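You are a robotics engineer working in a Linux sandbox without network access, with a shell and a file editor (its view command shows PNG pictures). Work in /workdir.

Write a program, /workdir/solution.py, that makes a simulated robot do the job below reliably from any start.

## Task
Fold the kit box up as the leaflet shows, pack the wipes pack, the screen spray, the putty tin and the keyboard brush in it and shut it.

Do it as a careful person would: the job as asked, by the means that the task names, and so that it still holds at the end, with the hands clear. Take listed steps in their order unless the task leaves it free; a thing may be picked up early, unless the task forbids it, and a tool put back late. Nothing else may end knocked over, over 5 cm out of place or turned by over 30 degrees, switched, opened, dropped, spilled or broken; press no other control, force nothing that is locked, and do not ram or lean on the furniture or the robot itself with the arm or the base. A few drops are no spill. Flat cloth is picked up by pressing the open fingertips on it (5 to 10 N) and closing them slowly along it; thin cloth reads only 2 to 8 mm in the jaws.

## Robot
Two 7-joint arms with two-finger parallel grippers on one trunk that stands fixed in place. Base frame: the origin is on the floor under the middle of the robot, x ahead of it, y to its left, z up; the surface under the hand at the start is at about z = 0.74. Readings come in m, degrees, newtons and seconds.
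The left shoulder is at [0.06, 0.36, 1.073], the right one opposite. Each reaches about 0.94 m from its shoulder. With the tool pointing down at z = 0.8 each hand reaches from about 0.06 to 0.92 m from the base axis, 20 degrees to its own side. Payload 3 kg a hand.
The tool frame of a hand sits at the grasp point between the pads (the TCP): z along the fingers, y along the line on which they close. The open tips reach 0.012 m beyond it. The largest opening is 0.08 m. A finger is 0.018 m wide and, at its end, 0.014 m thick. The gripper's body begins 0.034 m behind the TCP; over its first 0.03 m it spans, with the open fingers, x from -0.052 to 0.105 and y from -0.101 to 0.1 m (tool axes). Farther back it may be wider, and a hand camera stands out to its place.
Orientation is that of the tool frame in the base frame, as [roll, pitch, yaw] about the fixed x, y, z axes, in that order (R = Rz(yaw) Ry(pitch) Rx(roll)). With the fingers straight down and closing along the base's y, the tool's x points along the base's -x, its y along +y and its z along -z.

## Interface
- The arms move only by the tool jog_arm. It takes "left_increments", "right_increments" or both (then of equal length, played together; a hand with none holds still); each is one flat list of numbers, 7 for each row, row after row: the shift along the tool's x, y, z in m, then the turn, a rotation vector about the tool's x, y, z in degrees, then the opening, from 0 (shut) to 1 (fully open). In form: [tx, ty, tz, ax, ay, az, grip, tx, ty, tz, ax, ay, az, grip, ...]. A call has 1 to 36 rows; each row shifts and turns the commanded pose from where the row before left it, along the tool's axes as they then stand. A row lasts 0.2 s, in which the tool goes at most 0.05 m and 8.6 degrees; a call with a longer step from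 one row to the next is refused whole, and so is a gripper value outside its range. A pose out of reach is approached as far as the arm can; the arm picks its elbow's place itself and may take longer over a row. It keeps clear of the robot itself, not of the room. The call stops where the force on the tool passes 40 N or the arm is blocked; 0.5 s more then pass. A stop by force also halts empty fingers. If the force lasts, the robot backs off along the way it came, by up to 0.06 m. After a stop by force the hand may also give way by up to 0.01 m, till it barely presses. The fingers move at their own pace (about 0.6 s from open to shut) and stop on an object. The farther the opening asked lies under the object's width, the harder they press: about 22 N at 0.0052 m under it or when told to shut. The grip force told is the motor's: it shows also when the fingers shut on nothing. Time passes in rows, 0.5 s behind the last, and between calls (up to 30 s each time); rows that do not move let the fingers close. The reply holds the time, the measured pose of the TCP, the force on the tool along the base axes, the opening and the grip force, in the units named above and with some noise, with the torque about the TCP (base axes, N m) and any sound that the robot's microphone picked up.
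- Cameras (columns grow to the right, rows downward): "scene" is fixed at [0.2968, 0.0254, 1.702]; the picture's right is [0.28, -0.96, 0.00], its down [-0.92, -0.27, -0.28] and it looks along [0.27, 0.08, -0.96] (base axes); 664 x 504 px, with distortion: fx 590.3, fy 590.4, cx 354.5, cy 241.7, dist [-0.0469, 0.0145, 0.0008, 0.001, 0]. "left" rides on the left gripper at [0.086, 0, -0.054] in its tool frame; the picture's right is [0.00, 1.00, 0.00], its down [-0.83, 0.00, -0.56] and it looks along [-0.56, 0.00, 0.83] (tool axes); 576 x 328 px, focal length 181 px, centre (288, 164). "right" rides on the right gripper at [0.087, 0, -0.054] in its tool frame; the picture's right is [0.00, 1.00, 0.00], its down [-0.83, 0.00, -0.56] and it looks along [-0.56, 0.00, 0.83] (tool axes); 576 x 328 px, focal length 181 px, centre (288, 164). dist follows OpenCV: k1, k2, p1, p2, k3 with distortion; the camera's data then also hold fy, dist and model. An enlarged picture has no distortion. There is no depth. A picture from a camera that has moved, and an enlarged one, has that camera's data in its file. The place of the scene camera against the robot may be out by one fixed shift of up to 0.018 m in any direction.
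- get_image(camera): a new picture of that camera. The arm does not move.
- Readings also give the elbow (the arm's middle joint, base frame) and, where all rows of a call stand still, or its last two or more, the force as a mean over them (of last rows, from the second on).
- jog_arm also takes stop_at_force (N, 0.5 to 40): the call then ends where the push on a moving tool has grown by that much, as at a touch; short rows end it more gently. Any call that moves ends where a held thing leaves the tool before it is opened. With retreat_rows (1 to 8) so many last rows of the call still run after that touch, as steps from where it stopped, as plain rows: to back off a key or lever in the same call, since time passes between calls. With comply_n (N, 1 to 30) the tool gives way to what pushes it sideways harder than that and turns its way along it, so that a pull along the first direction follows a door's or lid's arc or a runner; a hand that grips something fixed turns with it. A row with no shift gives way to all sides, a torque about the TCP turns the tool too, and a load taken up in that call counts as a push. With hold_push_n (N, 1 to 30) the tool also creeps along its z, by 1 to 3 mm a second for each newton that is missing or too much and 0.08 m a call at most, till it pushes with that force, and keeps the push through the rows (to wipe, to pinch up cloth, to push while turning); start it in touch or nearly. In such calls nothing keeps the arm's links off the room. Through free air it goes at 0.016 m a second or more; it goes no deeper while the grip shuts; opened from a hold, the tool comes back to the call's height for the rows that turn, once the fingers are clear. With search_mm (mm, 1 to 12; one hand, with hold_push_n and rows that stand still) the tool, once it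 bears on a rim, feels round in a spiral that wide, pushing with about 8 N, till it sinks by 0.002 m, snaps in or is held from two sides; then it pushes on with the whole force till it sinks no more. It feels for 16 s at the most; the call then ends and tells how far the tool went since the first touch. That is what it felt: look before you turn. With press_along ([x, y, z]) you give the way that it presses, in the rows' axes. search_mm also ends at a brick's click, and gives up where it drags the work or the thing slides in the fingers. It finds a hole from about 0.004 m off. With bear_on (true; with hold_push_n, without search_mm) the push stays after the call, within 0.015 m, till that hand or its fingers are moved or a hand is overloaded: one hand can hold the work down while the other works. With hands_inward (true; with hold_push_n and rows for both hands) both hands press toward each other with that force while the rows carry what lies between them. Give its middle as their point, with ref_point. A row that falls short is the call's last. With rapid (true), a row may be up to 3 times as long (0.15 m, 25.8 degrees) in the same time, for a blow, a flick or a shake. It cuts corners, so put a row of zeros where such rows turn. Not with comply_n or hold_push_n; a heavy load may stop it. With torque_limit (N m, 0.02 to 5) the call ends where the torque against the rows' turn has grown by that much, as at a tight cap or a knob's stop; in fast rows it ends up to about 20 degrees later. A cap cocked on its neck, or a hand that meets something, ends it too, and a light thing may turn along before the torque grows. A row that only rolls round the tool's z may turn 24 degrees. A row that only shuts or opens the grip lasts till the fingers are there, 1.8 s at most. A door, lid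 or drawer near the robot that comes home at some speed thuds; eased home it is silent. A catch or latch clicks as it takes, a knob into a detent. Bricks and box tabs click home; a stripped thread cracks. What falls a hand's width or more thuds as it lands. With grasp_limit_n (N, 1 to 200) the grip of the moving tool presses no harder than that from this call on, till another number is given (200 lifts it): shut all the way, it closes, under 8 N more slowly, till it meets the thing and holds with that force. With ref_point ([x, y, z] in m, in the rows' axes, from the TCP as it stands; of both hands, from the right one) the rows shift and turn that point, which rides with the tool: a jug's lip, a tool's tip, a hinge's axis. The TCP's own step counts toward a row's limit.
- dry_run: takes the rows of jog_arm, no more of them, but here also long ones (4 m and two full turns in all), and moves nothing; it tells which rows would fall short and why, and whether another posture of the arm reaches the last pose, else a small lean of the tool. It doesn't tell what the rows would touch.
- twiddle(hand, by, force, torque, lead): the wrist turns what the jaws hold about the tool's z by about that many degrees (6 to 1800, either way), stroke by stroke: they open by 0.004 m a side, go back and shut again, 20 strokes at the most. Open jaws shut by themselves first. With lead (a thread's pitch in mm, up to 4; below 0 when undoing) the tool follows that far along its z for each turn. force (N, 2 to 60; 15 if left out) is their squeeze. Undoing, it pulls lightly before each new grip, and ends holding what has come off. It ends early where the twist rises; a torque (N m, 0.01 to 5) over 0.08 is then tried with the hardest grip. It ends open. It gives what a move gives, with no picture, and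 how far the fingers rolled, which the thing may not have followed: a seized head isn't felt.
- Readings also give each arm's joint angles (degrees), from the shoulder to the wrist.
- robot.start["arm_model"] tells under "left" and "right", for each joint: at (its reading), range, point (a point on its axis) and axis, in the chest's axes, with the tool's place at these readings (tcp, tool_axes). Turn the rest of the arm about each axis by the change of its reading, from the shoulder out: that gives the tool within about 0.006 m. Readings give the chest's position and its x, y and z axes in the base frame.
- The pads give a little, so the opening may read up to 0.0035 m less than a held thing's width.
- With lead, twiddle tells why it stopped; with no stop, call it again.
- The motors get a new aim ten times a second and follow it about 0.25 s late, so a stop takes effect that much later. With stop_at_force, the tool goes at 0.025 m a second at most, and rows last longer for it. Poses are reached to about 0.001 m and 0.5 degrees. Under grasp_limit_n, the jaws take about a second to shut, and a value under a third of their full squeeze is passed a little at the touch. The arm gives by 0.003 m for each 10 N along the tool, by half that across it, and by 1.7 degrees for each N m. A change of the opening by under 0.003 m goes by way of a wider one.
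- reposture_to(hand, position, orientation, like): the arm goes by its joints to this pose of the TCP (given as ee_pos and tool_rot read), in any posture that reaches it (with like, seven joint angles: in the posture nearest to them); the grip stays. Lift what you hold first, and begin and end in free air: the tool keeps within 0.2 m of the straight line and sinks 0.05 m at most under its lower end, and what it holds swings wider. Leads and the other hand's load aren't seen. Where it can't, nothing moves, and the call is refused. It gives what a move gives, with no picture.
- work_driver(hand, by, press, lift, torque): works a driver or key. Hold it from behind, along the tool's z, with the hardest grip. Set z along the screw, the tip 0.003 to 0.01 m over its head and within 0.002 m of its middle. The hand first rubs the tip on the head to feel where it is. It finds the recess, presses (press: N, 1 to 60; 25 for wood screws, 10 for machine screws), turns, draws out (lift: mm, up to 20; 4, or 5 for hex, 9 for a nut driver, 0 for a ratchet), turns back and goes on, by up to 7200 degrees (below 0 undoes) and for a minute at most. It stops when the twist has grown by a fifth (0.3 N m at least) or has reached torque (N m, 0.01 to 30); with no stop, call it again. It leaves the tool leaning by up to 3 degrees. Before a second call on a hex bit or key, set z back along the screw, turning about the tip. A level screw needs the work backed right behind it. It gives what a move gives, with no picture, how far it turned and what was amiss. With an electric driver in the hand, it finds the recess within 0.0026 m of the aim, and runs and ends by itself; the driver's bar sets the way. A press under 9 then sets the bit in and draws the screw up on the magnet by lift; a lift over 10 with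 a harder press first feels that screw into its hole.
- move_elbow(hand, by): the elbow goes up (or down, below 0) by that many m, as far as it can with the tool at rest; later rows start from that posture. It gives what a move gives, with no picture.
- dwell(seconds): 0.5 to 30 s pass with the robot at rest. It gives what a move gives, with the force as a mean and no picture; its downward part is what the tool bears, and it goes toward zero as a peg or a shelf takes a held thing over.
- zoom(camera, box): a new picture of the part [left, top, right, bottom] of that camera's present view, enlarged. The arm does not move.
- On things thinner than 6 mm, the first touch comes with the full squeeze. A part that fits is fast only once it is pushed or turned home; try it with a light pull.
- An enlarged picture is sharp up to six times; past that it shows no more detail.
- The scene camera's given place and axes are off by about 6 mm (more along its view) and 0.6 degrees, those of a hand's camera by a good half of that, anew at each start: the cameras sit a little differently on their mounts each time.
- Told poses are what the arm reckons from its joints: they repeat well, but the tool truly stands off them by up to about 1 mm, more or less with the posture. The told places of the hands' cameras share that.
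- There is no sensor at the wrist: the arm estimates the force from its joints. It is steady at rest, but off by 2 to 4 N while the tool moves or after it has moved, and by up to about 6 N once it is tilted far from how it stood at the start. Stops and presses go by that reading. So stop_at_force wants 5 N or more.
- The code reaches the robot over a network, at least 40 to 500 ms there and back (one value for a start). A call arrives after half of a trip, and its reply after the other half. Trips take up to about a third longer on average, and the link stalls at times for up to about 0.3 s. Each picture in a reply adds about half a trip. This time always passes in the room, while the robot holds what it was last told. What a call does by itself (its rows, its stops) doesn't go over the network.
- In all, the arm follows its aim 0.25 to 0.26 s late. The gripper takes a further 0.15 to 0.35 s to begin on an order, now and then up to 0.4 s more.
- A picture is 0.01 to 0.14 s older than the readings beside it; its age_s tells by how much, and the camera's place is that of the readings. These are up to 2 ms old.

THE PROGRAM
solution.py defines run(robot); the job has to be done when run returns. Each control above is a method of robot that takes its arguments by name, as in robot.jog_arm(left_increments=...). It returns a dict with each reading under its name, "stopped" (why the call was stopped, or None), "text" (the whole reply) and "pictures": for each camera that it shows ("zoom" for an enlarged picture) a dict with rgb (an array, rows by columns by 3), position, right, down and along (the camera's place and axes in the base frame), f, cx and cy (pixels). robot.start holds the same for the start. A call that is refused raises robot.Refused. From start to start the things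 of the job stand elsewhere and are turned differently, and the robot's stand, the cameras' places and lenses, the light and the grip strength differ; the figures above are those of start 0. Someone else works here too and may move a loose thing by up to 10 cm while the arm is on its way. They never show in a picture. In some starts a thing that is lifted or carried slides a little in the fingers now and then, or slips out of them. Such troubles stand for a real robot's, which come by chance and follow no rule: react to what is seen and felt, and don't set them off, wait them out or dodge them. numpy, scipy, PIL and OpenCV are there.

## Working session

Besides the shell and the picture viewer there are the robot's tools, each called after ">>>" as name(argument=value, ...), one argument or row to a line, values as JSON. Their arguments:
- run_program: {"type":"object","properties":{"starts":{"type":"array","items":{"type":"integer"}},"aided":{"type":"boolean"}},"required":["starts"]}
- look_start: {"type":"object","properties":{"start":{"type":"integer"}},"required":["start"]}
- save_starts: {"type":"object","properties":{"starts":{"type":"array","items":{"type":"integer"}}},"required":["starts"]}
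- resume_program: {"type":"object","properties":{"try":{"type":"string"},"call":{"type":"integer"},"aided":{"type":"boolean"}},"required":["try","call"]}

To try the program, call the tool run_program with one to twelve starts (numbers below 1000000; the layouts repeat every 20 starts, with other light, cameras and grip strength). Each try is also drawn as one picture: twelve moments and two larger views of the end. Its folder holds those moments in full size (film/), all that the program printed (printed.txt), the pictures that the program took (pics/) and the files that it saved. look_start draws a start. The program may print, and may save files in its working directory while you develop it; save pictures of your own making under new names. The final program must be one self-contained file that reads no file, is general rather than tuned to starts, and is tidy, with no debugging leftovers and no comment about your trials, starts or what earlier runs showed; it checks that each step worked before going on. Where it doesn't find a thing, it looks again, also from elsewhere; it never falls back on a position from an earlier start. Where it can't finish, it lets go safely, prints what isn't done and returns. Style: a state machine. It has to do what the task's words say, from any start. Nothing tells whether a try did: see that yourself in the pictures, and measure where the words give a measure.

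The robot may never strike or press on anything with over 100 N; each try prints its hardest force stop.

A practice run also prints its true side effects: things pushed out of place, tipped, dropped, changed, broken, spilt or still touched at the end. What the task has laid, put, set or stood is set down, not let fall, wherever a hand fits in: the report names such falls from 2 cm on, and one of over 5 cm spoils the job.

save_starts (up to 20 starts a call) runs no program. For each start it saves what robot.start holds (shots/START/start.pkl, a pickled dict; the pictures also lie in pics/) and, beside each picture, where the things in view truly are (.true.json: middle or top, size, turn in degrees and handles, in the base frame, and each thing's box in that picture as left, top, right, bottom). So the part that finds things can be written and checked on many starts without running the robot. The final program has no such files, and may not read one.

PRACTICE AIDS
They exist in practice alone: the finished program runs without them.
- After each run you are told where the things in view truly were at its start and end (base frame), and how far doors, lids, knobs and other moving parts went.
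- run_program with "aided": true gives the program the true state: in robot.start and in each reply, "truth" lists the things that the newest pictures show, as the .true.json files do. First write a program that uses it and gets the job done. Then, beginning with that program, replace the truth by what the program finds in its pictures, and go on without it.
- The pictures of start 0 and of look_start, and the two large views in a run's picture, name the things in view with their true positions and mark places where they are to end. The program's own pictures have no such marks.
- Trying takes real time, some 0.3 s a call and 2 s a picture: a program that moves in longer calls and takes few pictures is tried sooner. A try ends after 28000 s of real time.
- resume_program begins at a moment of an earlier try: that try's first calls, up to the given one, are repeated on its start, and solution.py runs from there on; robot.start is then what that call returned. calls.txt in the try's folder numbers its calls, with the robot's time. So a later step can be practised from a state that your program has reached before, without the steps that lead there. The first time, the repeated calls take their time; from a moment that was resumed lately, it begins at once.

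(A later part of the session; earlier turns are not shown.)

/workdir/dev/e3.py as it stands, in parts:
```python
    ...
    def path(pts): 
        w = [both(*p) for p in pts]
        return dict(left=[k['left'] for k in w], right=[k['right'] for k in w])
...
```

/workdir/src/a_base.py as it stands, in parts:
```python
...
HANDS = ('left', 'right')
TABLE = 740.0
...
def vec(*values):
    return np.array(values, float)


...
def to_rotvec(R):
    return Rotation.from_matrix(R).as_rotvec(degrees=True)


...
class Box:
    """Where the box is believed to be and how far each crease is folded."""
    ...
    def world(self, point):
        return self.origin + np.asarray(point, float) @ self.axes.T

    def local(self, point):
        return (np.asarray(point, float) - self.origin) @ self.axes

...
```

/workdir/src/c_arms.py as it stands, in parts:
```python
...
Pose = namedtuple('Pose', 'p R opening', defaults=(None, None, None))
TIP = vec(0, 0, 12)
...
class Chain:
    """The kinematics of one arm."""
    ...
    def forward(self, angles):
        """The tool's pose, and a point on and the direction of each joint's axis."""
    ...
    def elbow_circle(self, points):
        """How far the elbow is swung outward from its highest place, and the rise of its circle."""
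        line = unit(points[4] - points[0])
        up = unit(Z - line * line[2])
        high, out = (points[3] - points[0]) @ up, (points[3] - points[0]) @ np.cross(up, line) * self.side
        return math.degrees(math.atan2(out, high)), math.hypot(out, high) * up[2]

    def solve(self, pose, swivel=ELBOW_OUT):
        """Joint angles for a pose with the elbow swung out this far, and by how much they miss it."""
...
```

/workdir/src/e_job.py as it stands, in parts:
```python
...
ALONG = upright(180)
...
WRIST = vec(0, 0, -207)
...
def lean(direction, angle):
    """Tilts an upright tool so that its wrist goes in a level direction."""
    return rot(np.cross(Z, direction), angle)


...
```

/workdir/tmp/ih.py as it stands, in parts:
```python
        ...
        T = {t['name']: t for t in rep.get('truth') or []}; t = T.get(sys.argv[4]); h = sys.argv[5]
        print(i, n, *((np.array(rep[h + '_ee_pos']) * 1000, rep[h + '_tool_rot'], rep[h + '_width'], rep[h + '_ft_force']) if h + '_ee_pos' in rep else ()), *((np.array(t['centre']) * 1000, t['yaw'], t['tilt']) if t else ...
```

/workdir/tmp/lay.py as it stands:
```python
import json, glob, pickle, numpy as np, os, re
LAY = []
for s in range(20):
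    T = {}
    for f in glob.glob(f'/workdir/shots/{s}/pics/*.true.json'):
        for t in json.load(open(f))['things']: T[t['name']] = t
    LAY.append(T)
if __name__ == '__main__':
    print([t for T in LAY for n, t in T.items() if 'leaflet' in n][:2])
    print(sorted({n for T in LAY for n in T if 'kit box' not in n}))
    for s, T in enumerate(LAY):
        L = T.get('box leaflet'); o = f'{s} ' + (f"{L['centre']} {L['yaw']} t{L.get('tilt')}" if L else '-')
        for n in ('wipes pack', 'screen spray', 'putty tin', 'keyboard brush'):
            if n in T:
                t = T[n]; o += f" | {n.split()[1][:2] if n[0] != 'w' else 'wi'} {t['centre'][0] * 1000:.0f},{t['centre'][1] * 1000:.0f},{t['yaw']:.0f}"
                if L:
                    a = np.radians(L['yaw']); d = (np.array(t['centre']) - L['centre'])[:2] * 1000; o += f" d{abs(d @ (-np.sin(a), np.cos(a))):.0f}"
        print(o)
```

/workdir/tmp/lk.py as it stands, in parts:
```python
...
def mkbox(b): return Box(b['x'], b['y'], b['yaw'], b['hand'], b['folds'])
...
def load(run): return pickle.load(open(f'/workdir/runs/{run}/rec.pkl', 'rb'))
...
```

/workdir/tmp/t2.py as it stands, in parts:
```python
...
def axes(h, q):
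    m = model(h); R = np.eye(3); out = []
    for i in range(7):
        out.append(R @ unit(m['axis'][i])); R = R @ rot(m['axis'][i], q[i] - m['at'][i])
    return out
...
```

View /workdir/runs/082_start0/film.png

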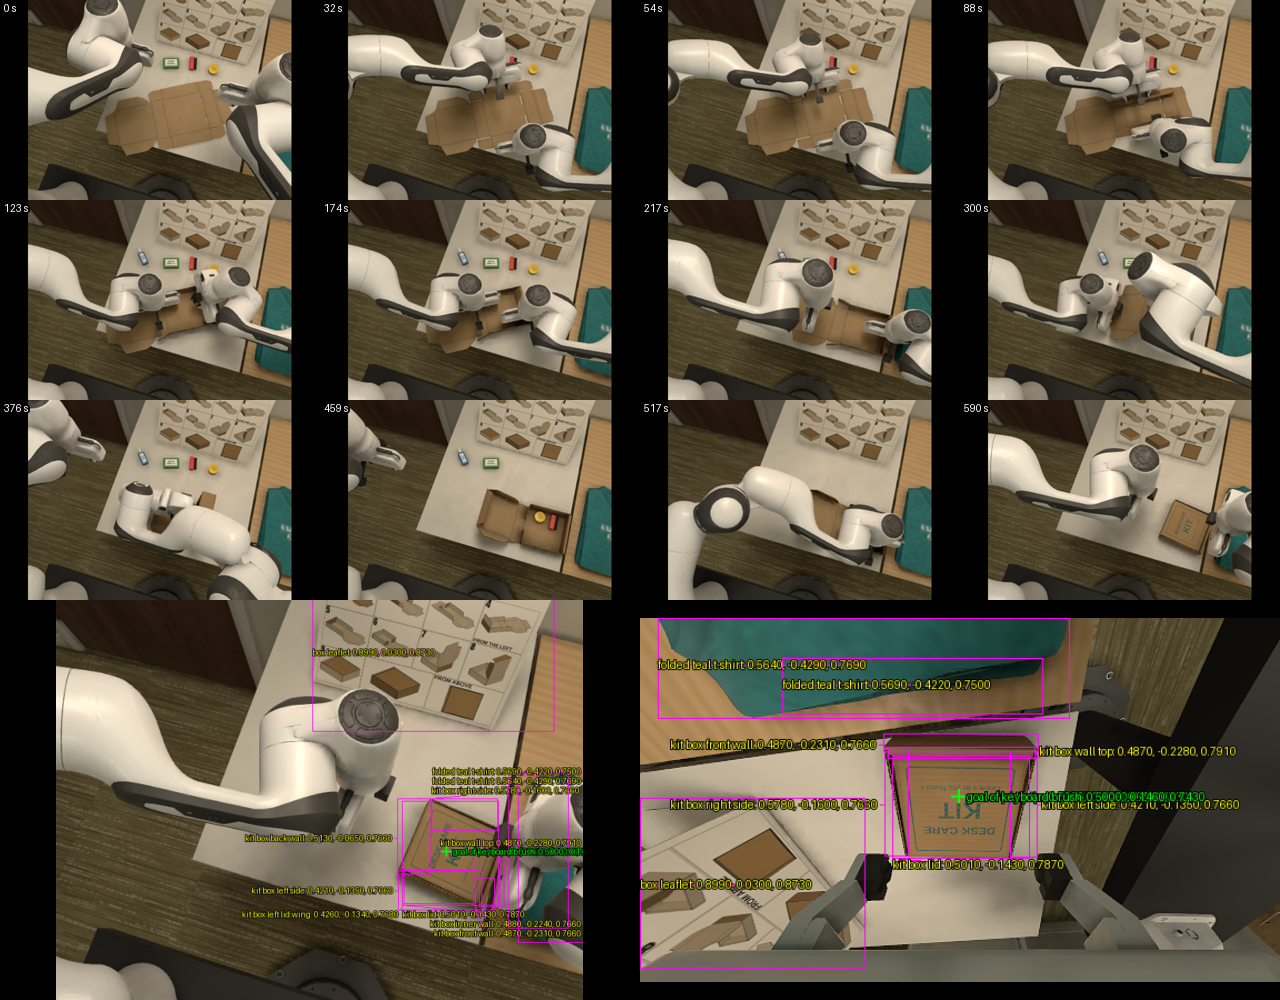

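```bash
cd /workdir && cat tmp/lk.py | head -30; cat tmp/sw.py; cat > tmp/jt.py <<'EOF'
"""jt.py RUN a b hand : joint angles and swivel"""
exec(open('/workdir/tmp/lk.py').read().split("if __name__")[0])
R = load(sys.argv[1]); a, b = int(sys.argv[2]), int(sys.argv[3]); hand = sys.argv[4]
ch = Chain(hand, R['start']); print(ch.limits)
first = min(v['n'] for v in R['snaps'].values())
for i, (n, kw, rep) in enumerate(R['calls'], first + 1):
    if 'left_ee_pos' in rep and a <= i <= b and n != 'get_image':
        q = rep[hand + '_joint angles']; t, pts, ax = ch.forward(q)
        print(i, n[:6], np.round(q), 'sw', round(ch.elbow_circle(pts)[0]), 'tcp', np.round(t.p), 'wristd', round(np.linalg.norm((pts[4] - pts[0])[:2])), 'j6d', round(np.linalg.norm((pts[4] - 90 * ax[5] - pts[0])[:2])))
EOF
python3 tmp/jt.py 082_start5 65 108 right; python3 tmp/jt.py 082_start3 139 196 right
```

```text
"""lk.py RUN look_index [redo]: draws the stored looks"""
import pickle, sys, time, glob
exec(''.join(open(f).read() for f in sorted(glob.glob('/workdir/src/*.py'))))
np.set_printoptions(precision=1, suppress=True, linewidth=200)
def draw(view, box, k=2, matches=True, crop=True):
    im = cv2.resize(np.clip(view.rgb[..., ::-1] * (0.6 + 0.4 * view.free[..., None]), 0, 255).astype('u1'), None, fx=k, fy=k, interpolation=cv2.INTER_CUBIC)
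    for c in box.solids():
        uv = (view.project(c) + 0.5) * k - 0.5
        cv2.polylines(im, [cv2.convexHull(np.int32(np.clip(uv, -4000, 4000) * 8))], True, (255, 255, 0), 1, cv2.LINE_AA, 3)
    return im
def mkbox(b): return Box(b['x'], b['y'], b['yaw'], b['hand'], b['folds'])
def views_of(L):
    out = []
    for name, geo, raw, free, T in L['seen']:
        cam = Camera(1, 1); vars(cam).update(L['cams'][name])
        v = View.__new__(View); vars(v).update(geo); v.camera = cam; v.raw = raw.astype(np.float32); v.shape = raw.shape[:2]; v.free = free.astype(np.float32); v.balance(); v.name = name; out.append(v)
    return out
def truth_of(L):
    T = {}
    for x in L['seen']: T.update(x[4] or {})
    return T
def load(run): return pickle.load(open(f'/workdir/runs/{run}/rec.pkl', 'rb'))
if __name__ == '__main__':
    R = load(sys.argv[1]); L = [l for l in R['looks'] if l['n'] == int(sys.argv[2])][0]
    k = float(sys.argv[3]) if len(sys.argv) > 3 else 1.7
    cv2.imwrite('/workdir/tmp/a.png', np.vstack([draw(v, mkbox(L['after']), k) for v in views_of(L)]))
exec(open('/workdir/tmp/lk.py').read().split("if __name__")[0])
R = load(sys.argv[1]); a, b = (int(sys.argv[2]), int(sys.argv[3])) if len(sys.argv) > 3 else (0, 9999)
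ch = {h: Chain(h, R['start']) for h in HANDS}
for i, (n, kw, rep) in enumerate(R['calls']):
    if 'left_ee_pos' in rep and a <= i + 1 <= b:
        print(i + 1, n[:6], max(len(kw.get(h + '_increments', [])) for h in HANDS) // 7, *[(round(ch[h].elbow_circle(ch[h].forward(rep[h + '_joint angles'])[1])[0]), [round(q) for q in rep[h + '_joint angles']]) for h in HANDS])
print(ch['left'].limits, ch['right'].limits)
[[-164.  -99. -164.    6. -164.  -33. -209.]
 [ 164.   99.  164.  174.  164.  179.  119.]]
66 jog_ar [-69.  47.  92. 149. -64.  55.  92.] sw 48 tcp [ 417. -163.  892.] wristd 349 j6d 425
67 jog_ar [-70.  58.  89. 156. -76.  61.  12.] sw 58 tcp [ 371. -168.  862.] wristd 316 j6d 398
70 jog_ar [-70.  58.  89. 156. -76.  61.  12.] sw 58 tcp [ 371. -168.  862.] wristd 317 j6d 399
71 jog_ar [-70.  58.  89. 156. -76.  61.  12.] sw 58 tcp [ 371. -168.  862.] wristd 317 j6d 399
72 jog_ar [-70.  58.  89. 156. -76.  61.  12.] sw 58 tcp [ 371. -168.  862.] wristd 317 j6d 399
73 jog_ar [-70.  58.  89. 156. -76.  61.  12.] sw 58 tcp [ 371. -168.  862.] wristd 317 j6d 399
74 jog_ar [-67.  69.  72. 143. -87.  47.   1.] sw 66 tcp [ 461. -175.  806.] wristd 371 j6d 453
75 jog_ar [-64.  72.  65. 140. -93.  45.   3.] sw 66 tcp [ 462. -175.  762.] wristd 374 j6d 457
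76 jog_ar [ -54.   74.   66.  144. -113.   46.   25.] sw 69 tcp [422. -95. 770.] wristd 357 j6d 443
77 jog_ar [-68.  66.  75. 151. -92.  47.  11.] sw 65 tcp [ 407. -150.  822.] wristd 331 j6d 416
78 jog_ar [ -51.   39.   70.  161. -110.   27.   48.] sw 38 tcp [ 297. -117.  806.] wristd 276 j6d 363
79 jog_ar [ -43.   48.   60.  157. -120.   32.   53.] sw 44 tcp [ 297. -118.  763.] wristd 283 j6d 370
80 jog_ar [ -39.   52.   55.  144. -101.   21.   33.] sw 44 tcp [379. -79. 770.] wristd 353 j6d 441
81 jog_ar [-53.  34.  68. 157. -93.  19.  30.] sw 32 tcp [ 354. -130.  822.] wristd 302 j6d 390
82 jog_ar [-70.  34.  91. 158. -60.  40.   3.] sw 34 tcp [ 371. -167.  862.] wristd 306 j6d 381
85 jog_ar [-68.  30.  76. 162. -73.  31.   5.] sw 30 tcp [ 353. -218.  812.] wristd 277 j6d 360
86 move_e [-74.  50.  79. 160. -84.  49.  10.] sw 50 tcp [ 354. -218.  812.] wristd 284 j6d 369
87 jog_ar [-64.  54.  64. 156. -97.  48.  16.] sw 51 tcp [ 354. -219.  754.] wristd 293 j6d 381
88 jog_ar [-64.  54.  64. 156. -97.  47.  16.] sw 51 tcp [ 353. -219.  753.] wristd 292 j6d 380
89 jog_ar [-62.  55.  64. 155. -96.  48.  17.] sw 52 tcp [ 356. -212.  753.] wristd 298 j6d 386
90 jog_ar [-61.  55.  64. 155. -96.  48.  17.] sw 52 tcp [ 358. -209.  753.] wristd 301 j6d 389
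91 jog_ar [ -69.   57.   64.  157. -103.   41.   16.] sw 54 tcp [ 358. -208.  765.] wristd 284 j6d 373
92 jog_ar [ -68.   54.   64.  158. -100.   44.   16.] sw 52 tcp [ 352. -220.  759.] wristd 283 j6d 372
93 jog_ar [-64.  54.  64. 156. -96.  47.  16.] sw 51 tcp [ 354. -219.  755.] wristd 293 j6d 381
94 jog_ar [-64.  54.  64. 156. -97.  47.  16.] sw 51 tcp [ 353. -219.  753.] wristd 293 j6d 381
95 jog_ar [-62.  55.  64. 155. -96.  48.  17.] sw 52 tcp [ 358. -210.  753.] wristd 299 j6d 387
96 jog_ar [-61.  55.  64. 155. -96.  48.  17.] sw 52 tcp [ 358. -209.  753.] wristd 301 j6d 388
97 jog_ar [-62.  55.  64. 155. -96.  48.  17.] sw 52 tcp [ 357. -209.  752.] wristd 300 j6d 388
98 jog_ar [-61.  55.  64. 155. -96.  48.  17.] sw 52 tcp [ 357. -208.  753.] wristd 301 j6d 388
99 jog_ar [-61.  55.  64. 155. -96.  48.  17.] sw 52 tcp [ 357. -209.  752.] wristd 301 j6d 388
100 jog_ar [-73.  55.  74. 159. -95.  36.  14.] sw 54 tcp [ 369. -174.  822.] wristd 287 j6d 374
101 jog_ar [ -77.   55.   65.  161. -105.   33.   13.] sw 53 tcp [ 355. -216.  788.] wristd 266 j6d 355
102 jog_ar [  67.   19.  -48.  137. -152.  -33.  107.] sw -14 tcp [ 358. -205.  862.] wristd 415 j6d 459
105 jog_ar [  81.   27.  -64.  144. -131.  -33.  119.] sw -24 tcp [ 339. -211.  838.] wristd 376 j6d 441
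106 jog_ar [  81.   27.  -64.  144. -131.  -33.  119.] sw -24 tcp [ 340. -211.  838.] wristd 376 j6d 442
107 jog_ar [  82.   26.  -66.  145. -132.  -33.  120.] sw -24 tcp [ 339. -211.  843.] wristd 374 j6d 439
108 jog_ar [  82.   26.  -66.  145. -132.  -33.  119.] sw -23 tcp [ 339. -212.  843.] wristd 373 j6d 438
[[-164.  -99. -164.    6. -164.  -33. -209.]
 [ 164.   99.  164.  174.  164.  179.  119.]]
139 jog_ar [-43.  62.  74. 133. -78.  60. -27.] sw 58 tcp [460. -83. 816.] wristd 433 j6d 510
140 jog_ar [-43.  62.  75. 133. -78.  61. -27.] sw 59 tcp [459. -81. 821.] wristd 433 j6d 510
141 jog_ar [-50.  47.  88. 134. -57.  61.  55.] sw 48 tcp [455. -72. 932.] wristd 424 j6d 494
145 jog_ar [-41.  50.  72. 134. -68.  52.  59.] sw 47 tcp [459. -81. 837.] wristd 428 j6d 503
148 jog_ar [-39.  52.  69. 134. -71.  51.  60.] sw 47 tcp [460. -84. 817.] wristd 429 j6d 505
149 jog_ar [-34.  54.  62. 132. -75.  48.  62.] sw 47 tcp [460. -84. 778.] wristd 432 j6d 510
150 jog_ar [-34.  54.  62. 132. -75.  48.  62.] sw 47 tcp [460. -83. 778.] wristd 432 j6d 510
151 jog_ar [-71.  37.  65. 160. -86.  33.  80.] sw 35 tcp [ 362. -275.  778.] wristd 278 j6d 366
152 jog_ar [-71.  37.  65. 160. -86.  33.  80.] sw 35 tcp [ 362. -275.  778.] wristd 278 j6d 366
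153 jog_ar [-19. -12.  42. 171.  24.  20.   5.] sw -8 tcp [ 361. -275.  852.] wristd 230 j6d 213
156 jog_ar [-19. -12.  42. 171.  24.  20.   6.] sw -8 tcp [ 362. -274.  852.] wristd 231 j6d 214
157 jog_ar [   3.   -5.    4.  167.   75.   34. -147.] sw 0 tcp [ 362. -285.  842.] wristd 251 j6d 170
160 jog_ar [   3.    5.    4.  163.   85.   32. -158.] sw 0 tcp [ 363. -285.  803.] wristd 268 j6d 180
161 jog_ar [   3.    6.    4.  163.   86.   32. -159.] sw 0 tcp [ 362. -285.  801.] wristd 268 j6d 180
162 jog_ar [   3.    6.    4.  163.   86.   32. -160.] sw 0 tcp [ 362. -285.  801.] wristd 269 j6d 181
163 jog_ar [   3.    6.    4.  163.   86.   32. -160.] sw 0 tcp [ 362. -285.  801.] wristd 269 j6d 181
164 jog_ar [   3.    6.    4.  163.   86.   32. -160.] sw 0 tcp [ 362. -285.  801.] wristd 269 j6d 181
165 jog_ar [   3.    6.    4.  163.   86.   32. -160.] sw 0 tcp [ 362. -285.  801.] wristd 269 j6d 181
166 jog_ar [   3.    6.    4.  163.   86.   32. -160.] sw 0 tcp [ 362. -285.  801.] wristd 269 j6d 181
167 jog_ar [   3.    6.    4.  163.   86.   32. -160.] sw 0 tcp [ 362. -285.  801.] wristd 269 j6d 181
168 jog_ar [   3.    6.    4.  163.   86.   32. -160.] sw 0 tcp [ 363. -285.  801.] wristd 269 j6d 181
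169 jog_ar [   3.    6.    4.  163.   86.   32. -160.] sw 0 tcp [ 363. -285.  801.] wristd 269 j6d 181
170 jog_ar [   3.    6.    4.  163.   86.   32. -160.] sw 0 tcp [ 363. -285.  801.] wristd 269 j6d 181
171 jog_ar [   3.   -5.    4.  167.   75.   34. -147.] sw 0 tcp [ 361. -284.  842.] wristd 250 j6d 169
174 jog_ar [-12.  -6.  32. 171.  12.  15.  14.] sw -3 tcp [ 364. -273.  837.] wristd 230 j6d 230
177 jog_ar [-17.  -0.  33. 171.   0.  10.  22.] sw 0 tcp [ 362. -274.  817.] wristd 227 j6d 244
178 jog_ar [ -2.  12.   8. 166. -36.   3.  48.] sw 2 tcp [ 362. -274.  778.] wristd 240 j6d 301
179 jog_ar [ -2.  12.   8. 166. -36.   3.  48.] sw 2 tcp [ 363. -274.  779.] wristd 240 j6d 302
180 jog_ar [ -2.  12.   8. 166. -36.   3.  48.] sw 2 tcp [ 362. -274.  778.] wristd 240 j6d 301
181 jog_ar [ -2.  12.   8. 166. -36.   3.  48.] sw 2 tcp [ 363. -274.  778.] wristd 240 j6d 301
182 jog_ar [ -2.  12.   8. 166. -36.   3.  48.] sw 2 tcp [ 363. -274.  778.] wristd 240 j6d 301
183 jog_ar [ -2.  12.   8. 166. -36.   3.  48.] sw 2 tcp [ 363. -274.  778.] wristd 240 j6d 301
184 jog_ar [ -2.  12.   8. 166. -36.   3.  48.] sw 2 tcp [ 363. -274.  778.] wristd 240 j6d 301
185 jog_ar [-28.  24.  36. 134.  -4.  66.  18.] sw 14 tcp [ 415. -280.  822.] wristd 426 j6d 438
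186 jog_ar [-28.  10.  38. 157.  -4.  31.  20.] sw 6 tcp [ 380. -276.  802.] wristd 304 j6d 321
187 jog_ar [-28.  10.  38. 157.  -3.  31.  20.] sw 7 tcp [ 382. -276.  802.] wristd 305 j6d 322
188 jog_ar [ -6.  12.  11. 166. -42.   3.  52.] sw 2 tcp [ 362. -273.  779.] wristd 243 j6d 310
189 jog_ar [ -6.  12.  11. 166. -42.   4.  52.] sw 2 tcp [ 363. -274.  779.] wristd 244 j6d 310
190 move_e [ -6.  12.  11. 166. -42.   4.  52.] sw 2 tcp [ 363. -274.  778.] wristd 244 j6d 310
191 jog_ar [ -6.  12.  11. 166. -42.   4.  52.] sw 2 tcp [ 363. -274.  778.] wristd 243 j6d 310
192 jog_ar [ -6.  12.  11. 166. -42.   4.  52.] sw 2 tcp [ 362. -274.  778.] wristd 243 j6d 310
193 jog_ar [ -6.  12.  11. 166. -42.   4.  52.] sw 2 tcp [ 363. -274.  779.] wristd 244 j6d 311
194 jog_ar [115.  28. -67. 162. 155.   8. -94.] sw -27 tcp [ 332. -272.  813.] wristd 272 j6d 234
195 jog_ar [116.  28. -67. 162. 154.   8. -94.] sw -27 tcp [ 332. -270.  812.] wristd 271 j6d 233
196 jog_ar [ 69.  17. -36. 162.  69.  10. -29.] sw -10 tcp [ 364. -273.  779.] wristd 267 j6d 189
```

```bash
cd /workdir && python3 tmp/cl.py 082_start1 318 326; python3 tmp/cl.py 082_start12 36 78
```

```text
318 jog13 F[-85.4 -430.5 239.6][0 -0 0]w80 D[-0.2 210.1 191 ][-2 -2 1]w80 bac=24 box=[1 -1 1] fbe=87 fla=98 flw=93 fs=90 lid=-1 nbe=90 nlw=48 ns=89 tilt=0
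319 jog8 F[-85.2 -430 240.1][1 0 1]w80 D[234.3 327.1 190.1][-2 -1 1]w80 bac=24 box=[1 -1 1] fbe=87 fla=98 flw=93 fs=90 lid=-1 nlw=48 tilt=0
320 jog4 F[-84.9 -430 240.1][1 -0 0]w80 D[235 326.1 72.6][-1 -1 2]w80
322 jog3 F[-85 -430.1 240.1][1 -1 -0]w80 D[233.4 326.5 37.1][0 0 2]w80
323 jog5 F[-85 -430.2 240.1][1 -1 -1]w80 D[233.7 326.8 18.2][1 -2 2]w80
324 jog5 F[-84.9 -430.1 240.1][1 -1 -1]w80 D[252.3 334.9 17.3][-2 -2 0]w37
325 jog2 F[-84.9 -430.1 240.1][1 -1 -0]w80 D[252.4 335 17.4][-2 -2 0]w30
326 jog3 F[-84.9 -430.1 240.1][1 -0 -0]w80 D[252.2 335.6 35.6][1 -3 -0]w1
38 jog4 F[-90.7 -23.8 71.1][1 0 0]w80 D[105.7 23.2 67.2][-2 -0 -0]w60 box=[-3 3 1] fbe=1 flw=1 fro=1 fs=13 ns=1 tilt=0
41 jog2 F[-91 -24.3 71 ][1 0 -0]w80 D[141.4 23.2 39.8][-1 0 -1]w60 box=[-3 2 1] fbe=1 fro=1 fs=13 ns=1 tilt=0
42 jog2 F[-90.9 -24.3 71 ][1 0 -0]w80 D[142.2 23.2 15 ][-0 0 1]w60
43 jog3 F[-90.9 -24.2 71 ][1 0 -0]w80 D[133.2 23.3 15 ][0 -0 1]w60
44 jog4 F[-90.4 -23.1 17.6][0 1 0]w80 D[133 23.4 15 ][-1 -1 0]w60
45 jog4 F[-90.2 -23.3 16.1][-3 4 13]w80 D[132.8 23.4 15.1][-1 -1 0]w60 box=[-3 2 2] fbe=1 fro=1 fs=13 tilt=0
46 jog3 F[-90.1 -23.3 15.9][-4 5 24]w80 D[132.8 23.5 15.2][-1 -1 0]w60
47 jog4 F[-90.1 -23.3 15.9][-4 5 23]w80 D[131.7 23.9 17 ][6 -0 2]w60 box=[-3 2 1] fbe=1 fro=1 fs=16 tilt=0
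48 jog2 F[-90.2 -23.3 15.9][-4 5 24]w80 D[131.4 24.1 17.5][7 -2 2]w60
49 jog19 F[-90.2 -23.5 16 ][-4 4 24]w80 D[61.5 23.8 152.2][4 -1 -1]w60 bac=13 box=[-22 1 52] fbe=1 fro=4 fs=36 ns=40 tilt=40
50 jog14 F[-90 -23.6 15.9][-3 4 24]w80 D[132.3 23.1 43.6][-1 -1 2]w60 bac=2 box=[-5 1 16] fbe=1 fro=2 fs=19 ns=10 tilt=10
51 jog8 F[-92.8 -23.6 27.7][0 0 -1]w80 D[132.7 23 43.4][-1 -1 2]w60 box=[-4 1 1] fbe=1 fro=1 fs=18 ns=13 tilt=0
52 jog2 F[-92.8 -23.1 71.6][1 -1 -0]w80 D[132.7 23 43.4][-1 -1 2]w60
55 mov0 F[-91.8 -23.3 71.5][1 -1 0]w80 D[133.6 23.4 43.4][-1 -1 2]w60 box=[-3 1 1] fbe=1 fro=1 fs=18 ns=13 tilt=0
56 jog2 F[-91.3 -23.5 70.4][0 -0 0]w80 D[107.1 22.8 67.4][-1 1 2]w60
59 jog2 F[-92 -23.5 70.5][0 -0 -0]w80 D[141.5 23.6 44 ][-0 1 1]w60
60 jog2 F[-92 -23.4 70.5][1 -0 -0]w80 D[141.7 23 14.3][1 -1 2]w60
61 jog3 F[-91.9 -23.4 70.5][1 -1 -0]w80 D[133.5 23.6 14.6][0 -2 -0]w60
62 jog4 F[-90.5 -23.4 18.7][0 1 3]w80 D[133.3 23.7 14.6][0 -1 0]w60 box=[-3 1 4] fbe=1 fro=1 fs=18 ns=10 tilt=2
63 jog4 F[-91 -23.2 16.1][-4 4 14]w80 D[133.1 23.8 14.7][0 -1 0]w60 bac=2 box=[-4 2 12] fbe=1 fro=1 fs=18 ns=8 tilt=8
64 jog3 F[-90.9 -23.3 15.8][-5 3 27]w80 D[132.8 23.6 14.6][0 -1 -0]w60
65 jog4 F[-90.9 -23.3 15.8][-5 3 27]w80 D[129.4 23.2 15.4][3 -1 -1]w60 bac=2 box=[-4 2 12] fbe=1 fro=1 fs=19 ns=8 tilt=7
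66 jog3 F[-90.9 -23.3 15.8][-5 3 27]w80 D[127.9 23.5 16.1][6 -1 -0]w60 bac=2 box=[-3 1 11] fbe=1 fro=1 fs=24 ns=7 tilt=7
67 jog3 F[-90.9 -23.3 15.8][-5 3 27]w80 D[126.1 23.5 16.4][7 -1 -1]w60 bac=1 box=[-3 1 9] fbe=1 fro=1 fs=30 ns=6 tilt=6
68 jog2 F[-90.9 -23.3 15.8][-5 3 28]w80 D[124.3 23.5 16.3][8 -2 -1]w60 bac=1 box=[-3 1 8] fbe=1 fro=1 fs=35 ns=5 tilt=5
69 jog2 F[-90.9 -23.3 15.8][-5 3 28]w80 D[123.6 23.4 16.5][8 -1 -1]w60 bac=1 box=[-3 1 7] fbe=1 fro=1 fs=36 ns=4 tilt=4
70 jog2 F[-90.9 -23.3 15.8][-5 3 28]w80 D[122.2 23.6 16.5][7 -2 -0]w60 bac=1 box=[-3 1 7] fbe=1 fro=1 fs=40 ns=4 tilt=4
71 jog2 F[-90.9 -23.3 15.8][-5 3 28]w80 D[120.9 23.7 16.7][7 -2 -0]w60 box=[-3 1 6] fbe=1 fro=1 fs=43 ns=3 tilt=3
72 jog2 F[-90.9 -23.3 15.8][-5 3 28]w80 D[119.2 23.6 16.5][6 -2 -0]w60 box=[-3 1 5] fbe=1 fro=1 fs=46 ns=3 tilt=3
73 jog2 F[-90.9 -23.3 15.8][-5 3 28]w80 D[117.6 23.5 16.3][6 -0 1]w60 box=[-3 1 4] fbe=1 fro=1 fs=50 ns=2 tilt=2
74 jog2 F[-90.9 -23.3 15.8][-5 3 27]w80 D[115.3 23.5 15.9][6 -1 2]w60 box=[-3 1 3] fbe=1 fro=1 fs=54 ns=1 tilt=1
75 jog2 F[-90.9 -23.3 15.8][-5 3 27]w80 D[112.8 23.5 16.2][4 -1 1]w60 box=[-3 1 2] fbe=1 fro=1 fs=58 tilt=0
76 jog3 F[-90.9 -23.3 15.9][-5 3 27]w80 D[110.1 23.4 16.4][4 1 1]w60 box=[-3 1 1] fbe=1 fro=1 fs=62 tilt=0
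77 jog13 F[-90 -23.5 202.5][1 0 -0]w80 D[107.4 23 14.6][-2 -0 -1]w60 box=[-26 3 2] fbe=1 flw=1 fro=1 fs=30 ns=9 tilt=0
78 jog13 F[-90 -23.8 202.4][1 -0 1]w80 D[106.7 23.5 201.9][-1 -1 -0]w60 box=[-26 3 2] fbe=1 fro=1 fs=30 ns=9 tilt=0
```

```bash
cd /workdir && cat tmp/pl.py; ls shots | head -30; ls shots/3 shots/3/pics; python3 - <<'EOF'
import pickle,glob
for s in (0,1,3,5,12,17):
    R=pickle.load(open(f'/workdir/runs/082_start{s}/rec.pkl','rb'))
    e=R['snaps']['end']['extra']; print(s,e['table'],e['farthest'])
    for L in R['looks']:
        pass
    print('   ', [(k, round(v['box']['x']), round(v['box']['y']), round(v['box']['yaw'])) for k,v in R['snaps'].items() if k in ('start_side_walls','fold_back_ears','shut_lid')])
EOF
```

```text
import glob, pickle, sys, time
exec(''.join(open(f).read() for f in sorted(glob.glob('/workdir/src/*.py'))))
sys.path.insert(0, '/workdir/tmp'); from lay import LAY
POSES = pickle.load(open('/workdir/tmp/truth.pkl', 'rb'))['poses']
class R: pass
out = {}
for i in range(20):
    r = R(); r.start = pickle.load(open(f'/workdir/shots/{i}/start.pkl', 'rb')); arms = Arms(r); cam = Camera(10, 0.6)
    v = View(r.start['pictures']['scene'], cam, arms.parts()); x, y, yaw = POSES[i]; box = Box(x, y, wrap(yaw, 180), -1 if i == 12 else 1)
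    fit_box([v], box, {}, (25, 12, 6, 3), [cam]); T = find_table([v], box); raw = T; T = T._replace(left=T.right + 600)
    spots = {n: Spot(vec(*np.array(LAY[i][n]['centre'][:2]) * 1000, TABLE), rot(Z, LAY[i][n]['yaw'] + 90 * (n == 'screen spray'))) for n in THINGS}
    far = np.median([s.p[0] for s in spots.values()]) - 70; lid, front = HANDS[::box.hand]; sh = [arms.chains[h].shoulder for h in (front, lid)]
    t0 = time.time(); a = choose_place(box, FOR_CREASING, T, [bulk(n, s) for n, s in spots.items()], far, sh); b = choose_place(a, FOR_SHUTTING, T, [], far, sh)
    out[i] = (tuple(T), {n: tuple(s) for n, s in spots.items()})
    print(i, np.round(raw), f'({x:.0f},{y:.0f},{wrap(yaw, 180):.0f})', *[f'-> ({q.x:.0f},{q.y:.0f},{q.yaw:.0f})' for q in (a, b)], 'cramp', round(np.linalg.norm((a.world((-85, 335, 0)) - sh[1])[:2])), ' '.join(f"{n[0]}{a.local(s.p)[0]:.0f},{a.local(s.p)[1]:.0f}" for n, s in spots.items()), f'{time.time() - t0:.1f}s')
pickle.dump(out, open('/workdir/tmp/tables.pkl', 'wb'))
0
1
10
11
12
13
14
15
16
17
18
19
2
3
4
5
6
7
8
9
shots/3:
pics
start.pkl

shots/3/pics:
000_left.json
000_left.png
000_left.true.json
000_right.json
000_right.png
000_right.true.json
000_scene.json
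000_scene.png
000_scene.true.json
0 ('NT', 'Table', [np.float64(342.0), np.float64(-243.56815962215853), np.float64(360.43184037784147)]) 654.7119112171528
    [('start_side_walls', 513, 22, 29), ('fold_back_ears', 486, -148, 0), ('shut_lid', 497, -148, -8)]
1 ('NT', 'Table', [np.float64(394.0), np.float64(-192.23328024752436), np.float64(411.76671975247564)]) 717.5019521944564
    [('start_side_walls', 562, 42, -6), ('fold_back_ears', 521, -46, 0)]
3 ('NT', 'Table', [np.float64(246.0), np.float64(-291.2245331731556), np.float64(312.7754668268444)]) 533.7360696785097
    [('start_side_walls', 424, -13, 19), ('fold_back_ears', 372, -195, -6)]
5 ('NT', 'Table', [np.float64(294.0), np.float64(-290.45207821810016), np.float64(309.54792178189984)]) None
    [('start_side_walls', 415, -24, -18)]
12 ('NT', 'Table', [np.float64(294.0), np.float64(-243.97191717837228), np.float64(360.0280828216277)]) None
    [('start_side_walls', 458, 202, -19)]
17 ('NT', 'Table', [np.float64(346.0), np.float64(-339.38796686483374), np.float64(260.61203313516626)]) 660.4085336033355
    [('start_side_walls', 512, -153, 11), ('fold_back_ears', 490, -148, 0), ('shut_lid', 496, -157, -8)]
```

```bash
cd /workdir && python3 tmp/pl.py; python3 - <<'EOF'
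import sys; sys.path.insert(0,'/workdir/tmp')
from lay import LAY
for i in range(20):
    print(i, {n[:7]+n[-3:]: [round(c*1000) for c in LAY[i][n]['centre'][:2]] for n in LAY[i] if 'kit box' not in n})
EOF
```

```text
0 [ 346. -239.  357.] (513,23,28) -> (484,-143,0) -> (502,-143,-8) cramp 379 k255,193 p249,100 s225,419 w229,286 0.1s
1 [ 394. -189.  331.] (564,41,-6) -> (526,-53,0) -> (526,-53,-8) cramp 389 k277,47 p217,-51 s255,343 w268,169 0.0s
2 [ 346. -189.  411.] (528,45,30) -> (502,-93,0) -> (514,-93,-8) cramp 377 k256,158 p242,75 s245,416 w234,290 0.0s
3 [ 242. -291.  309.] (422,-13,18) -> (368,-195,-4) -> (482,-195,-6) cramp 327 k272,-13 p149,-49 s216,345 w230,242 0.1s
4 [ 394. -290.  310.] (556,-32,25) -> (514,-194,0) -> (514,-194,-8) cramp 429 k238,154 p314,6 s116,421 w260,305 0.1s
5 [ 294. -291.  309.] (416,-25,-17) -> (432,-195,-2) -> (486,-195,-6) cramp 369 k244,161 p168,84 s219,445 w212,320 0.1s
6 [ 294. -362.  258.] (437,152,-19) -> (402,-266,-4) -> (474,-226,-6) cramp 401 k162,325 p252,216 s244,551 w240,446 0.1s
7 [ 346. -338.  246.] (517,-40,22) -> (514,-74,0) -> (520,-74,-8) cramp 382 k218,-113 p213,-42 s223,196 w212,43 0.1s
8 [ 294. -239.  225.] (433,-17,15) -> (468,-143,2) -> (498,-143,-8) cramp 355 k189,140 p193,14 s155,380 w202,270 0.1s
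9 [ 394. -239.  137.] (545,-61,32) -> (520,-135,2) -> (520,-135,-8) cramp 398 k290,314 p234,-115 s148,351 w249,13 0.0s
10 [ 246. -292.  308.] (390,-70,12) -> (390,-196,-4) -> (486,-196,-6) cramp 345 k208,230 p235,-14 s65,464 w181,302 0.1s
11 [ 342. -240.  360.] (533,-30,18) -> (480,-144,0) -> (498,-144,-8) cramp 375 k282,164 p261,57 s329,395 w224,256 0.1s
12 [ 294. -239.  361.] (458,203,-19) -> (414,249,0) -> (474,225,6) cramp 384 k225,424 p268,328 s320,-52 w235,153 0.1s
13 [ 346. -382.  202.] (544,-60,17) -> (496,-126,0) -> (508,-126,-8) cramp 382 k250,-88 p188,-180 s225,259 w238,137 0.0s
14 [482.  49. 361.] (475,51,24) -> (572,145,-6) -> (578,145,-8) cramp 480 k163,-97 p161,-174 s23,171 w153,-13 0.0s
15 [ 394. -289.  311.] (556,-95,22) -> (514,-193,0) -> (514,-193,-8) cramp 429 k275,98 p247,-35 s112,427 w215,223 0.1s
16 [ 346. -190.  390.] (498,20,6) -> (472,-94,0) -> (514,-94,-8) cramp 348 k255,103 p216,-26 s246,434 w191,255 0.0s
17 [ 346. -339.  261.] (512,-153,10) -> (490,-155,0) -> (496,-155,-8) cramp 389 k208,69 p252,-33 s277,213 w227,328 0.1s
18 [ 294. -291.  105.] (449,-73,22) -> (450,-195,0) -> (486,-195,-6) cramp 376 k208,264 p203,70 s266,372 w282,147 0.1s
19 [ 294. -341.  259.] (475,-47,25) -> (450,-221,0) -> (474,-221,-6) cramp 392 k232,129 p243,-57 s210,388 w244,281 0.1s
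0 {'wipes pack': [713, 143], 'screen ray': [709, 276], 'putty ttin': [733, -43], 'keyboarush': [739, 50]}
1 {'wipes pack': [794, 116], 'screen ray': [781, 290], 'putty ttin': [743, -104], 'keyboarush': [803, -6]}
2 {'wipes pack': [736, 197], 'screen ray': [747, 323], 'putty ttin': [744, -18], 'keyboarush': [758, 65], 'folded irt': [564, -379]}
3 {'wipes pack': [614, 31], 'screen ray': [608, 134], 'putty ttin': [513, -254], 'keyboarush': [638, -227], 'folded irt': [464, -479]}
4 {'wipes pack': [774, 111], 'screen ray': [630, 227], 'putty ttin': [828, -188], 'keyboarush': [752, -40], 'folded irt': [614, -479]}
5 {'wipes pack': [655, 117], 'screen ray': [666, 242], 'putty ttin': [603, -117], 'keyboarush': [681, -43]}
6 {'wipes pack': [673, 162], 'screen ray': [684, 266], 'putty ttin': [668, -69], 'keyboarush': [586, 46]}
7 {'wipes pack': [726, -31], 'screen ray': [737, 122], 'putty ttin': [727, -116], 'keyboarush': [732, -187], 'folded irt': [569, -522]}
8 {'wipes pack': [660, 134], 'screen ray': [610, 242], 'putty ttin': [660, -122], 'keyboarush': [652, 4]}
9 {'wipes pack': [768, -113], 'screen ray': [656, 221], 'putty ttin': [758, -241], 'keyboarush': [799, 189]}
10 {'wipes pack': [592, 93], 'screen ray': [487, 263], 'putty ttin': [623, -226], 'keyboarush': [614, 19], 'folded irt': [469, -472], 'box lealet': [788, 71]}
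11 {'wipes pack': [704, 112], 'screen ray': [809, 251], 'putty ttin': [741, -87], 'keyboarush': [762, 20], 'folded irt': [569, -423]}
12 {'wipes pack': [649, 96], 'screen ray': [734, 301], 'putty ttin': [682, -79], 'keyboarush': [639, -175]}
13 {'wipes pack': [734, 11], 'screen ray': [721, 133], 'putty ttin': [684, -306], 'keyboarush': [746, -214]}
14 {'wipes pack': [723, 116], 'screen ray': [613, 313], 'putty ttin': [714, -45], 'keyboarush': [724, 31]}
15 {'wipes pack': [729, 30], 'screen ray': [626, 234], 'putty ttin': [761, -228], 'keyboarush': [789, -95], 'folded irt': [619, -472]}
16 {'wipes pack': [663, 161], 'screen ray': [718, 340], 'putty ttin': [688, -120], 'keyboarush': [727, 9]}
17 {'wipes pack': [717, 173], 'screen ray': [767, 58], 'putty ttin': [742, -188], 'keyboarush': [698, -86]}
18 {'wipes pack': [732, -48], 'screen ray': [716, 177], 'putty ttin': [653, -125], 'keyboarush': [658, 69], 'folded irt': [514, -479]}
19 {'wipes pack': [694, 60], 'screen ray': [660, 167], 'putty ttin': [693, -278], 'keyboarush': [682, -92]}
```

```bash
cd /workdir && cat > tmp/fl.py <<'EOF'
exec(open('/workdir/tmp/lk.py').read().split("if __name__")[0])
pts=[]
for f in sorted(glob.glob('/workdir/runs/0[5-9]*/rec.pkl')):
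    try: R = pickle.load(open(f,'rb')); ch = {h: Chain(h, R['start']) for h in HANDS}
    except Exception as e: continue
    last = {}
    for i,(n,kw,rep) in enumerate(R['calls'],1):
        if 'left_ee_pos' not in rep or n=='get_image': continue
        for h in HANDS:
            q=np.array(rep[h+'_joint angles']); t,p,ax=ch[h].forward(q); sw=ch[h].elbow_circle(p)[0]
            if h in last and n=='jog_arm' and abs(sw-last[h][1])>28 and min(abs(sw),abs(last[h][1]))<20: print(f.split('/')[3],i,h,last[h][0].round(),round(last[h][1]),'->',q.round(),round(sw), (last[h][2]).round(), t.p.round())
            last[h]=(q,sw,t.p)
            if q[3]>158: pts.append((round(q[3]),round(q[4]*ch[h].side/20)*20,round(q[5]/10)*10))
from collections import defaultdict
d=defaultdict(int)
for a,b,c in pts: d[b]=max(d[b],a)
print(sorted(d.items()))
EOF
python3 tmp/fl.py | cut -c1-220
```

```text
059_start10 11 right [-76.  48. 106. 156. -57.  59.  64.] 47 -> [-57.  10.  96. 170. -42.  15.  68.] 10 [ 361. -142.  933.] [ 251. -123.  823.]
059_start12 11 left [-90.  51. 101. 150. -60.  62.  36.] 51 -> [-106.   10.  110.  174.  -44.   13.   30.] 9 [451. 270. 932.] [326. 270. 822.]
061_start12 11 left [-84.  48.  97. 144. -58.  60.  35.] 49 -> [-72.  -3.  99. 174.  27.   7. -18.] -3 [480. 261. 932.] [332. 268. 807.]
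062_start10 26 right [-62.  67.  97. 156. -74.  72.  81.] 67 -> [-22.   5.  63. 170. -32.   9.  61.] 5 [ 322. -110.  900.] [ 256. -124.  808.]
066_start5 85 right [-77.  58.  73. 162. -97.  48.  13.] 58 -> [-30.  12.  40. 166. -54.   2.  -8.] 8 [ 346. -211.  795.] [ 347. -208.  801.]
082_start3 153 right [-71.  37.  65. 160. -86.  33.  80.] 35 -> [-19. -12.  42. 171.  24.  20.   5.] -8 [ 362. -275.  778.] [ 361. -275.  852.]
082_start3 194 right [ -6.  12.  11. 166. -42.   4.  52.] 2 -> [115.  28. -67. 162. 155.   8. -94.] -27 [ 363. -274.  779.] [ 332. -272.  813.]
082_start3 198 right [ 69.  17. -36. 162.  69.  10. -29.] -10 -> [ 145.   48. -122.  166.   50.   56.  -14.] -41 [ 364. -272.  779.] [ 363. -274.  941.]
082_start3 200 right [-109.   55.  116.  165.  -56.   63.   62.] 50 -> [-97.  17.  99. 168. -49.  22.  55.] 17 [ 364. -276.  941.] [ 364. -275.  838.]
082_start5 102 right [ -77.   55.   65.  161. -105.   33.   13.] 53 -> [  67.   19.  -48.  137. -152.  -33.  107.] -14 [ 355. -216.  788.] [ 358. -205.  862.]
[(-160, 162), (-100, 162), (-80, 167), (-60, 174), (-40, 174), (-20, 171), (0, 171), (20, 174), (40, 171), (60, 166), (80, 167), (100, 164), (120, 161), (140, 163)]
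```

```bash
cd /workdir && cat > tmp/j4.py <<'EOF'
exec(open('/workdir/tmp/lk.py').read().split("if __name__")[0])
R = load('082_start0'); ch = Chain('right', R['start']); print(ch.shoulder)
for h in (10, 60, 120, 190):
  for name, L in (('none', np.eye(3)), ('toward20', lean(-X, 20)), ('toward40', lean(-X, 40)), ('out20', lean(-Y, 20)), ('in20', lean(Y, 20))):
    row = []
    for d in (280, 300, 320, 340, 360, 380):
        Rt = L @ ALONG; tip = ch.shoulder * (1, 1, 0) + vec(d, 0, TABLE + h); p = tip - Rt @ TIP
        W = p + Rt @ WRIST; p[:2] += tip[:2] - W[:2]
        q, e = ch.solve(Pose(p, Rt), 50); row.append(f'{q[3]:.0f}/{q[4]:.0f}' + ('!' if e > 2 else ' '))
    print(h, name.ljust(9), *row)
EOF
python3 tmp/j4.py
```

```text
[  60.  -360.  1072.9]
10 none      164/-100  161/-98  158/-95  155/-93  152/-91  148/-89 
10 toward20  157/-128  154/-126  151/-123  148/-121  145/-119  142/-116 
10 toward40  151/-159  148/-157  145/-155  141/-153  138/-151  135/-149 
10 out20     162/-96  159/-92  156/-89  154/-85  151/-82  148/-79 
10 in20      164/-107  161/-105  158/-103  154/-101  151/-100  148/-98 
60 none      168/-88  165/-86  162/-85  158/-83  155/-82  152/-80 
60 toward20  162/-117  159/-115  156/-113  152/-111  149/-109  146/-107 
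60 toward40  155/-150  152/-148  148/-147  145/-145  142/-143  138/-141 
60 out20     168/-81  165/-78  162/-76  159/-73  156/-71  152/-69 
60 in20      168/-97  164/-96  161/-94  158/-93  154/-92  151/-91 
120 none      170/-75! 168/-71  164/-71  161/-70  157/-70  154/-69 
120 toward20  166/-101  163/-100  159/-99  156/-98  153/-97  149/-96 
120 toward40  159/-137  155/-136  152/-135  149/-133  145/-132  142/-130 
120 out20     170/-73! 169/-60  166/-59  162/-58  159/-57  156/-56 
120 in20      170/-84  167/-83  163/-83  160/-83  156/-82  153/-82 
190 none      170/-57  167/-55  164/-56  160/-57  157/-57  153/-58 
190 toward20  169/-80  165/-81  162/-81  158/-81  155/-81  151/-81 
190 toward40  162/-119  158/-119  155/-118  152/-117  148/-117  145/-116 
190 out20     170/-58! 170/-42  167/-42  163/-43  160/-43  156/-43 
190 in20      170/-69  166/-70  163/-70  159/-71  156/-71  152/-72 
```

```bash
cd /workdir && cat > tmp/keys.py <<'EOF'
"""key poses of a run in the box frame, and their joint margins at another place"""
exec(open('/workdir/tmp/lk.py').read().split("if __name__")[0])
def keyposes(run):
    R = load(run); snaps = sorted((v['n'], k.split('@')[0], v) for k, v in R['snaps'].items() if v['box'])
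    box = mkbox(snaps[0][2]['box']); out = []; hands = HANDS[::-box.hand]; last = {}
    for i, (n, kw, rep) in enumerate(R['calls'], 1):
        for L in R['looks']:
            if L['n'] == i: box = mkbox(L['after'])
        st = [k for m, k, v in snaps if m < i]
        if not st or n != 'jog_arm': continue
        for h, role in zip(hands, 'FD'):
            p = box.local(np.array(rep[h + '_ee_pos']) * 1000); Rm = box.axes.T @ Rotation.from_euler('xyz', rep[h + '_tool_rot'], degrees=True).as_matrix() @ np.diag([1., box.hand, 1.])
            if any(r == role and s == st[-1] and np.linalg.norm(p - q) < 20 and np.linalg.norm(to_rotvec(Q.T @ Rm)) < 8 for s, _, r, q, Q in out): continue
            out.append((st[-1], i, role, p, Rm))
    return R, out
def margins(chains, box, keys):
    res = []
    for st, i, role, p, Rm in keys:
        ch = chains[HANDS[::-box.hand]['FD'.index(role)]]
        q, e = ch.solve(Pose(box.world(p), box.axes @ Rm @ np.diag([1., box.hand, 1.])), 50)
        res.append((st, i, role, q, e, np.minimum(q - ch.limits[0], ch.limits[1] - q)))
    return res
if __name__ == '__main__':
    R, keys = keyposes('082_start0'); chains = {h: Chain(h, R['start']) for h in HANDS}
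    states = sys.argv[1].split(','); keys = [k for k in keys if any(k[0].startswith(s) for s in states) and np.linalg.norm(k[3][:2]) < 420]
    for a in sys.argv[2:]:
        box = Box(*map(float, a.split(','))); res = margins(chains, box, keys); print(a)
        for r, k in zip(res, keys):
            if r[3][3] > 159.5 or r[4] > 2 or np.delete(r[5], 3).min() < 10: print('  ', r[0], r[1], r[2], k[3].round(), r[3].round(), round(r[4]))
EOF
python3 tmp/keys.py fold_back,start_lid,crease,raise 410,-120,0 410,-60,-6 430,-100,0
```

```text
410,-120,0
   start_lid_flaps 174 D [-86. 220.  17.] [ -38.   54.   64.  151. -102.   49.  113.] 0
   start_lid_flaps 177 F [-55. -81.  84.] [ -72.   55.   81.  170. -132.   66.  115.] 12
410,-60,-6
   start_lid_flaps 173 D [-86. 220.  70.] [-64.  50.  78. 160. -96.  48.  91.] 0
   start_lid_flaps 177 F [-55. -81.  84.] [ -58.   87.   75.  168. -140.  102.  115.] 2
   start_lid_flaps 178 F [-19. -81.  64.] [ -53.   51.   75.  154. -103.   54.  112.] 0
   crease_lid_flaps 207 D [-68. 260.  76.] [-78.  51.  67. 160. -89.  24. -26.] 0
   raise_back_wall 221 F [ -1. 122. 168.] [  50.   90.   59.   27. -101.  163.   52.] 0
430,-100,0
   start_lid_flaps 177 F [-55. -81.  84.] [ -69.   64.   78.  169. -138.   75.  115.] 1
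```

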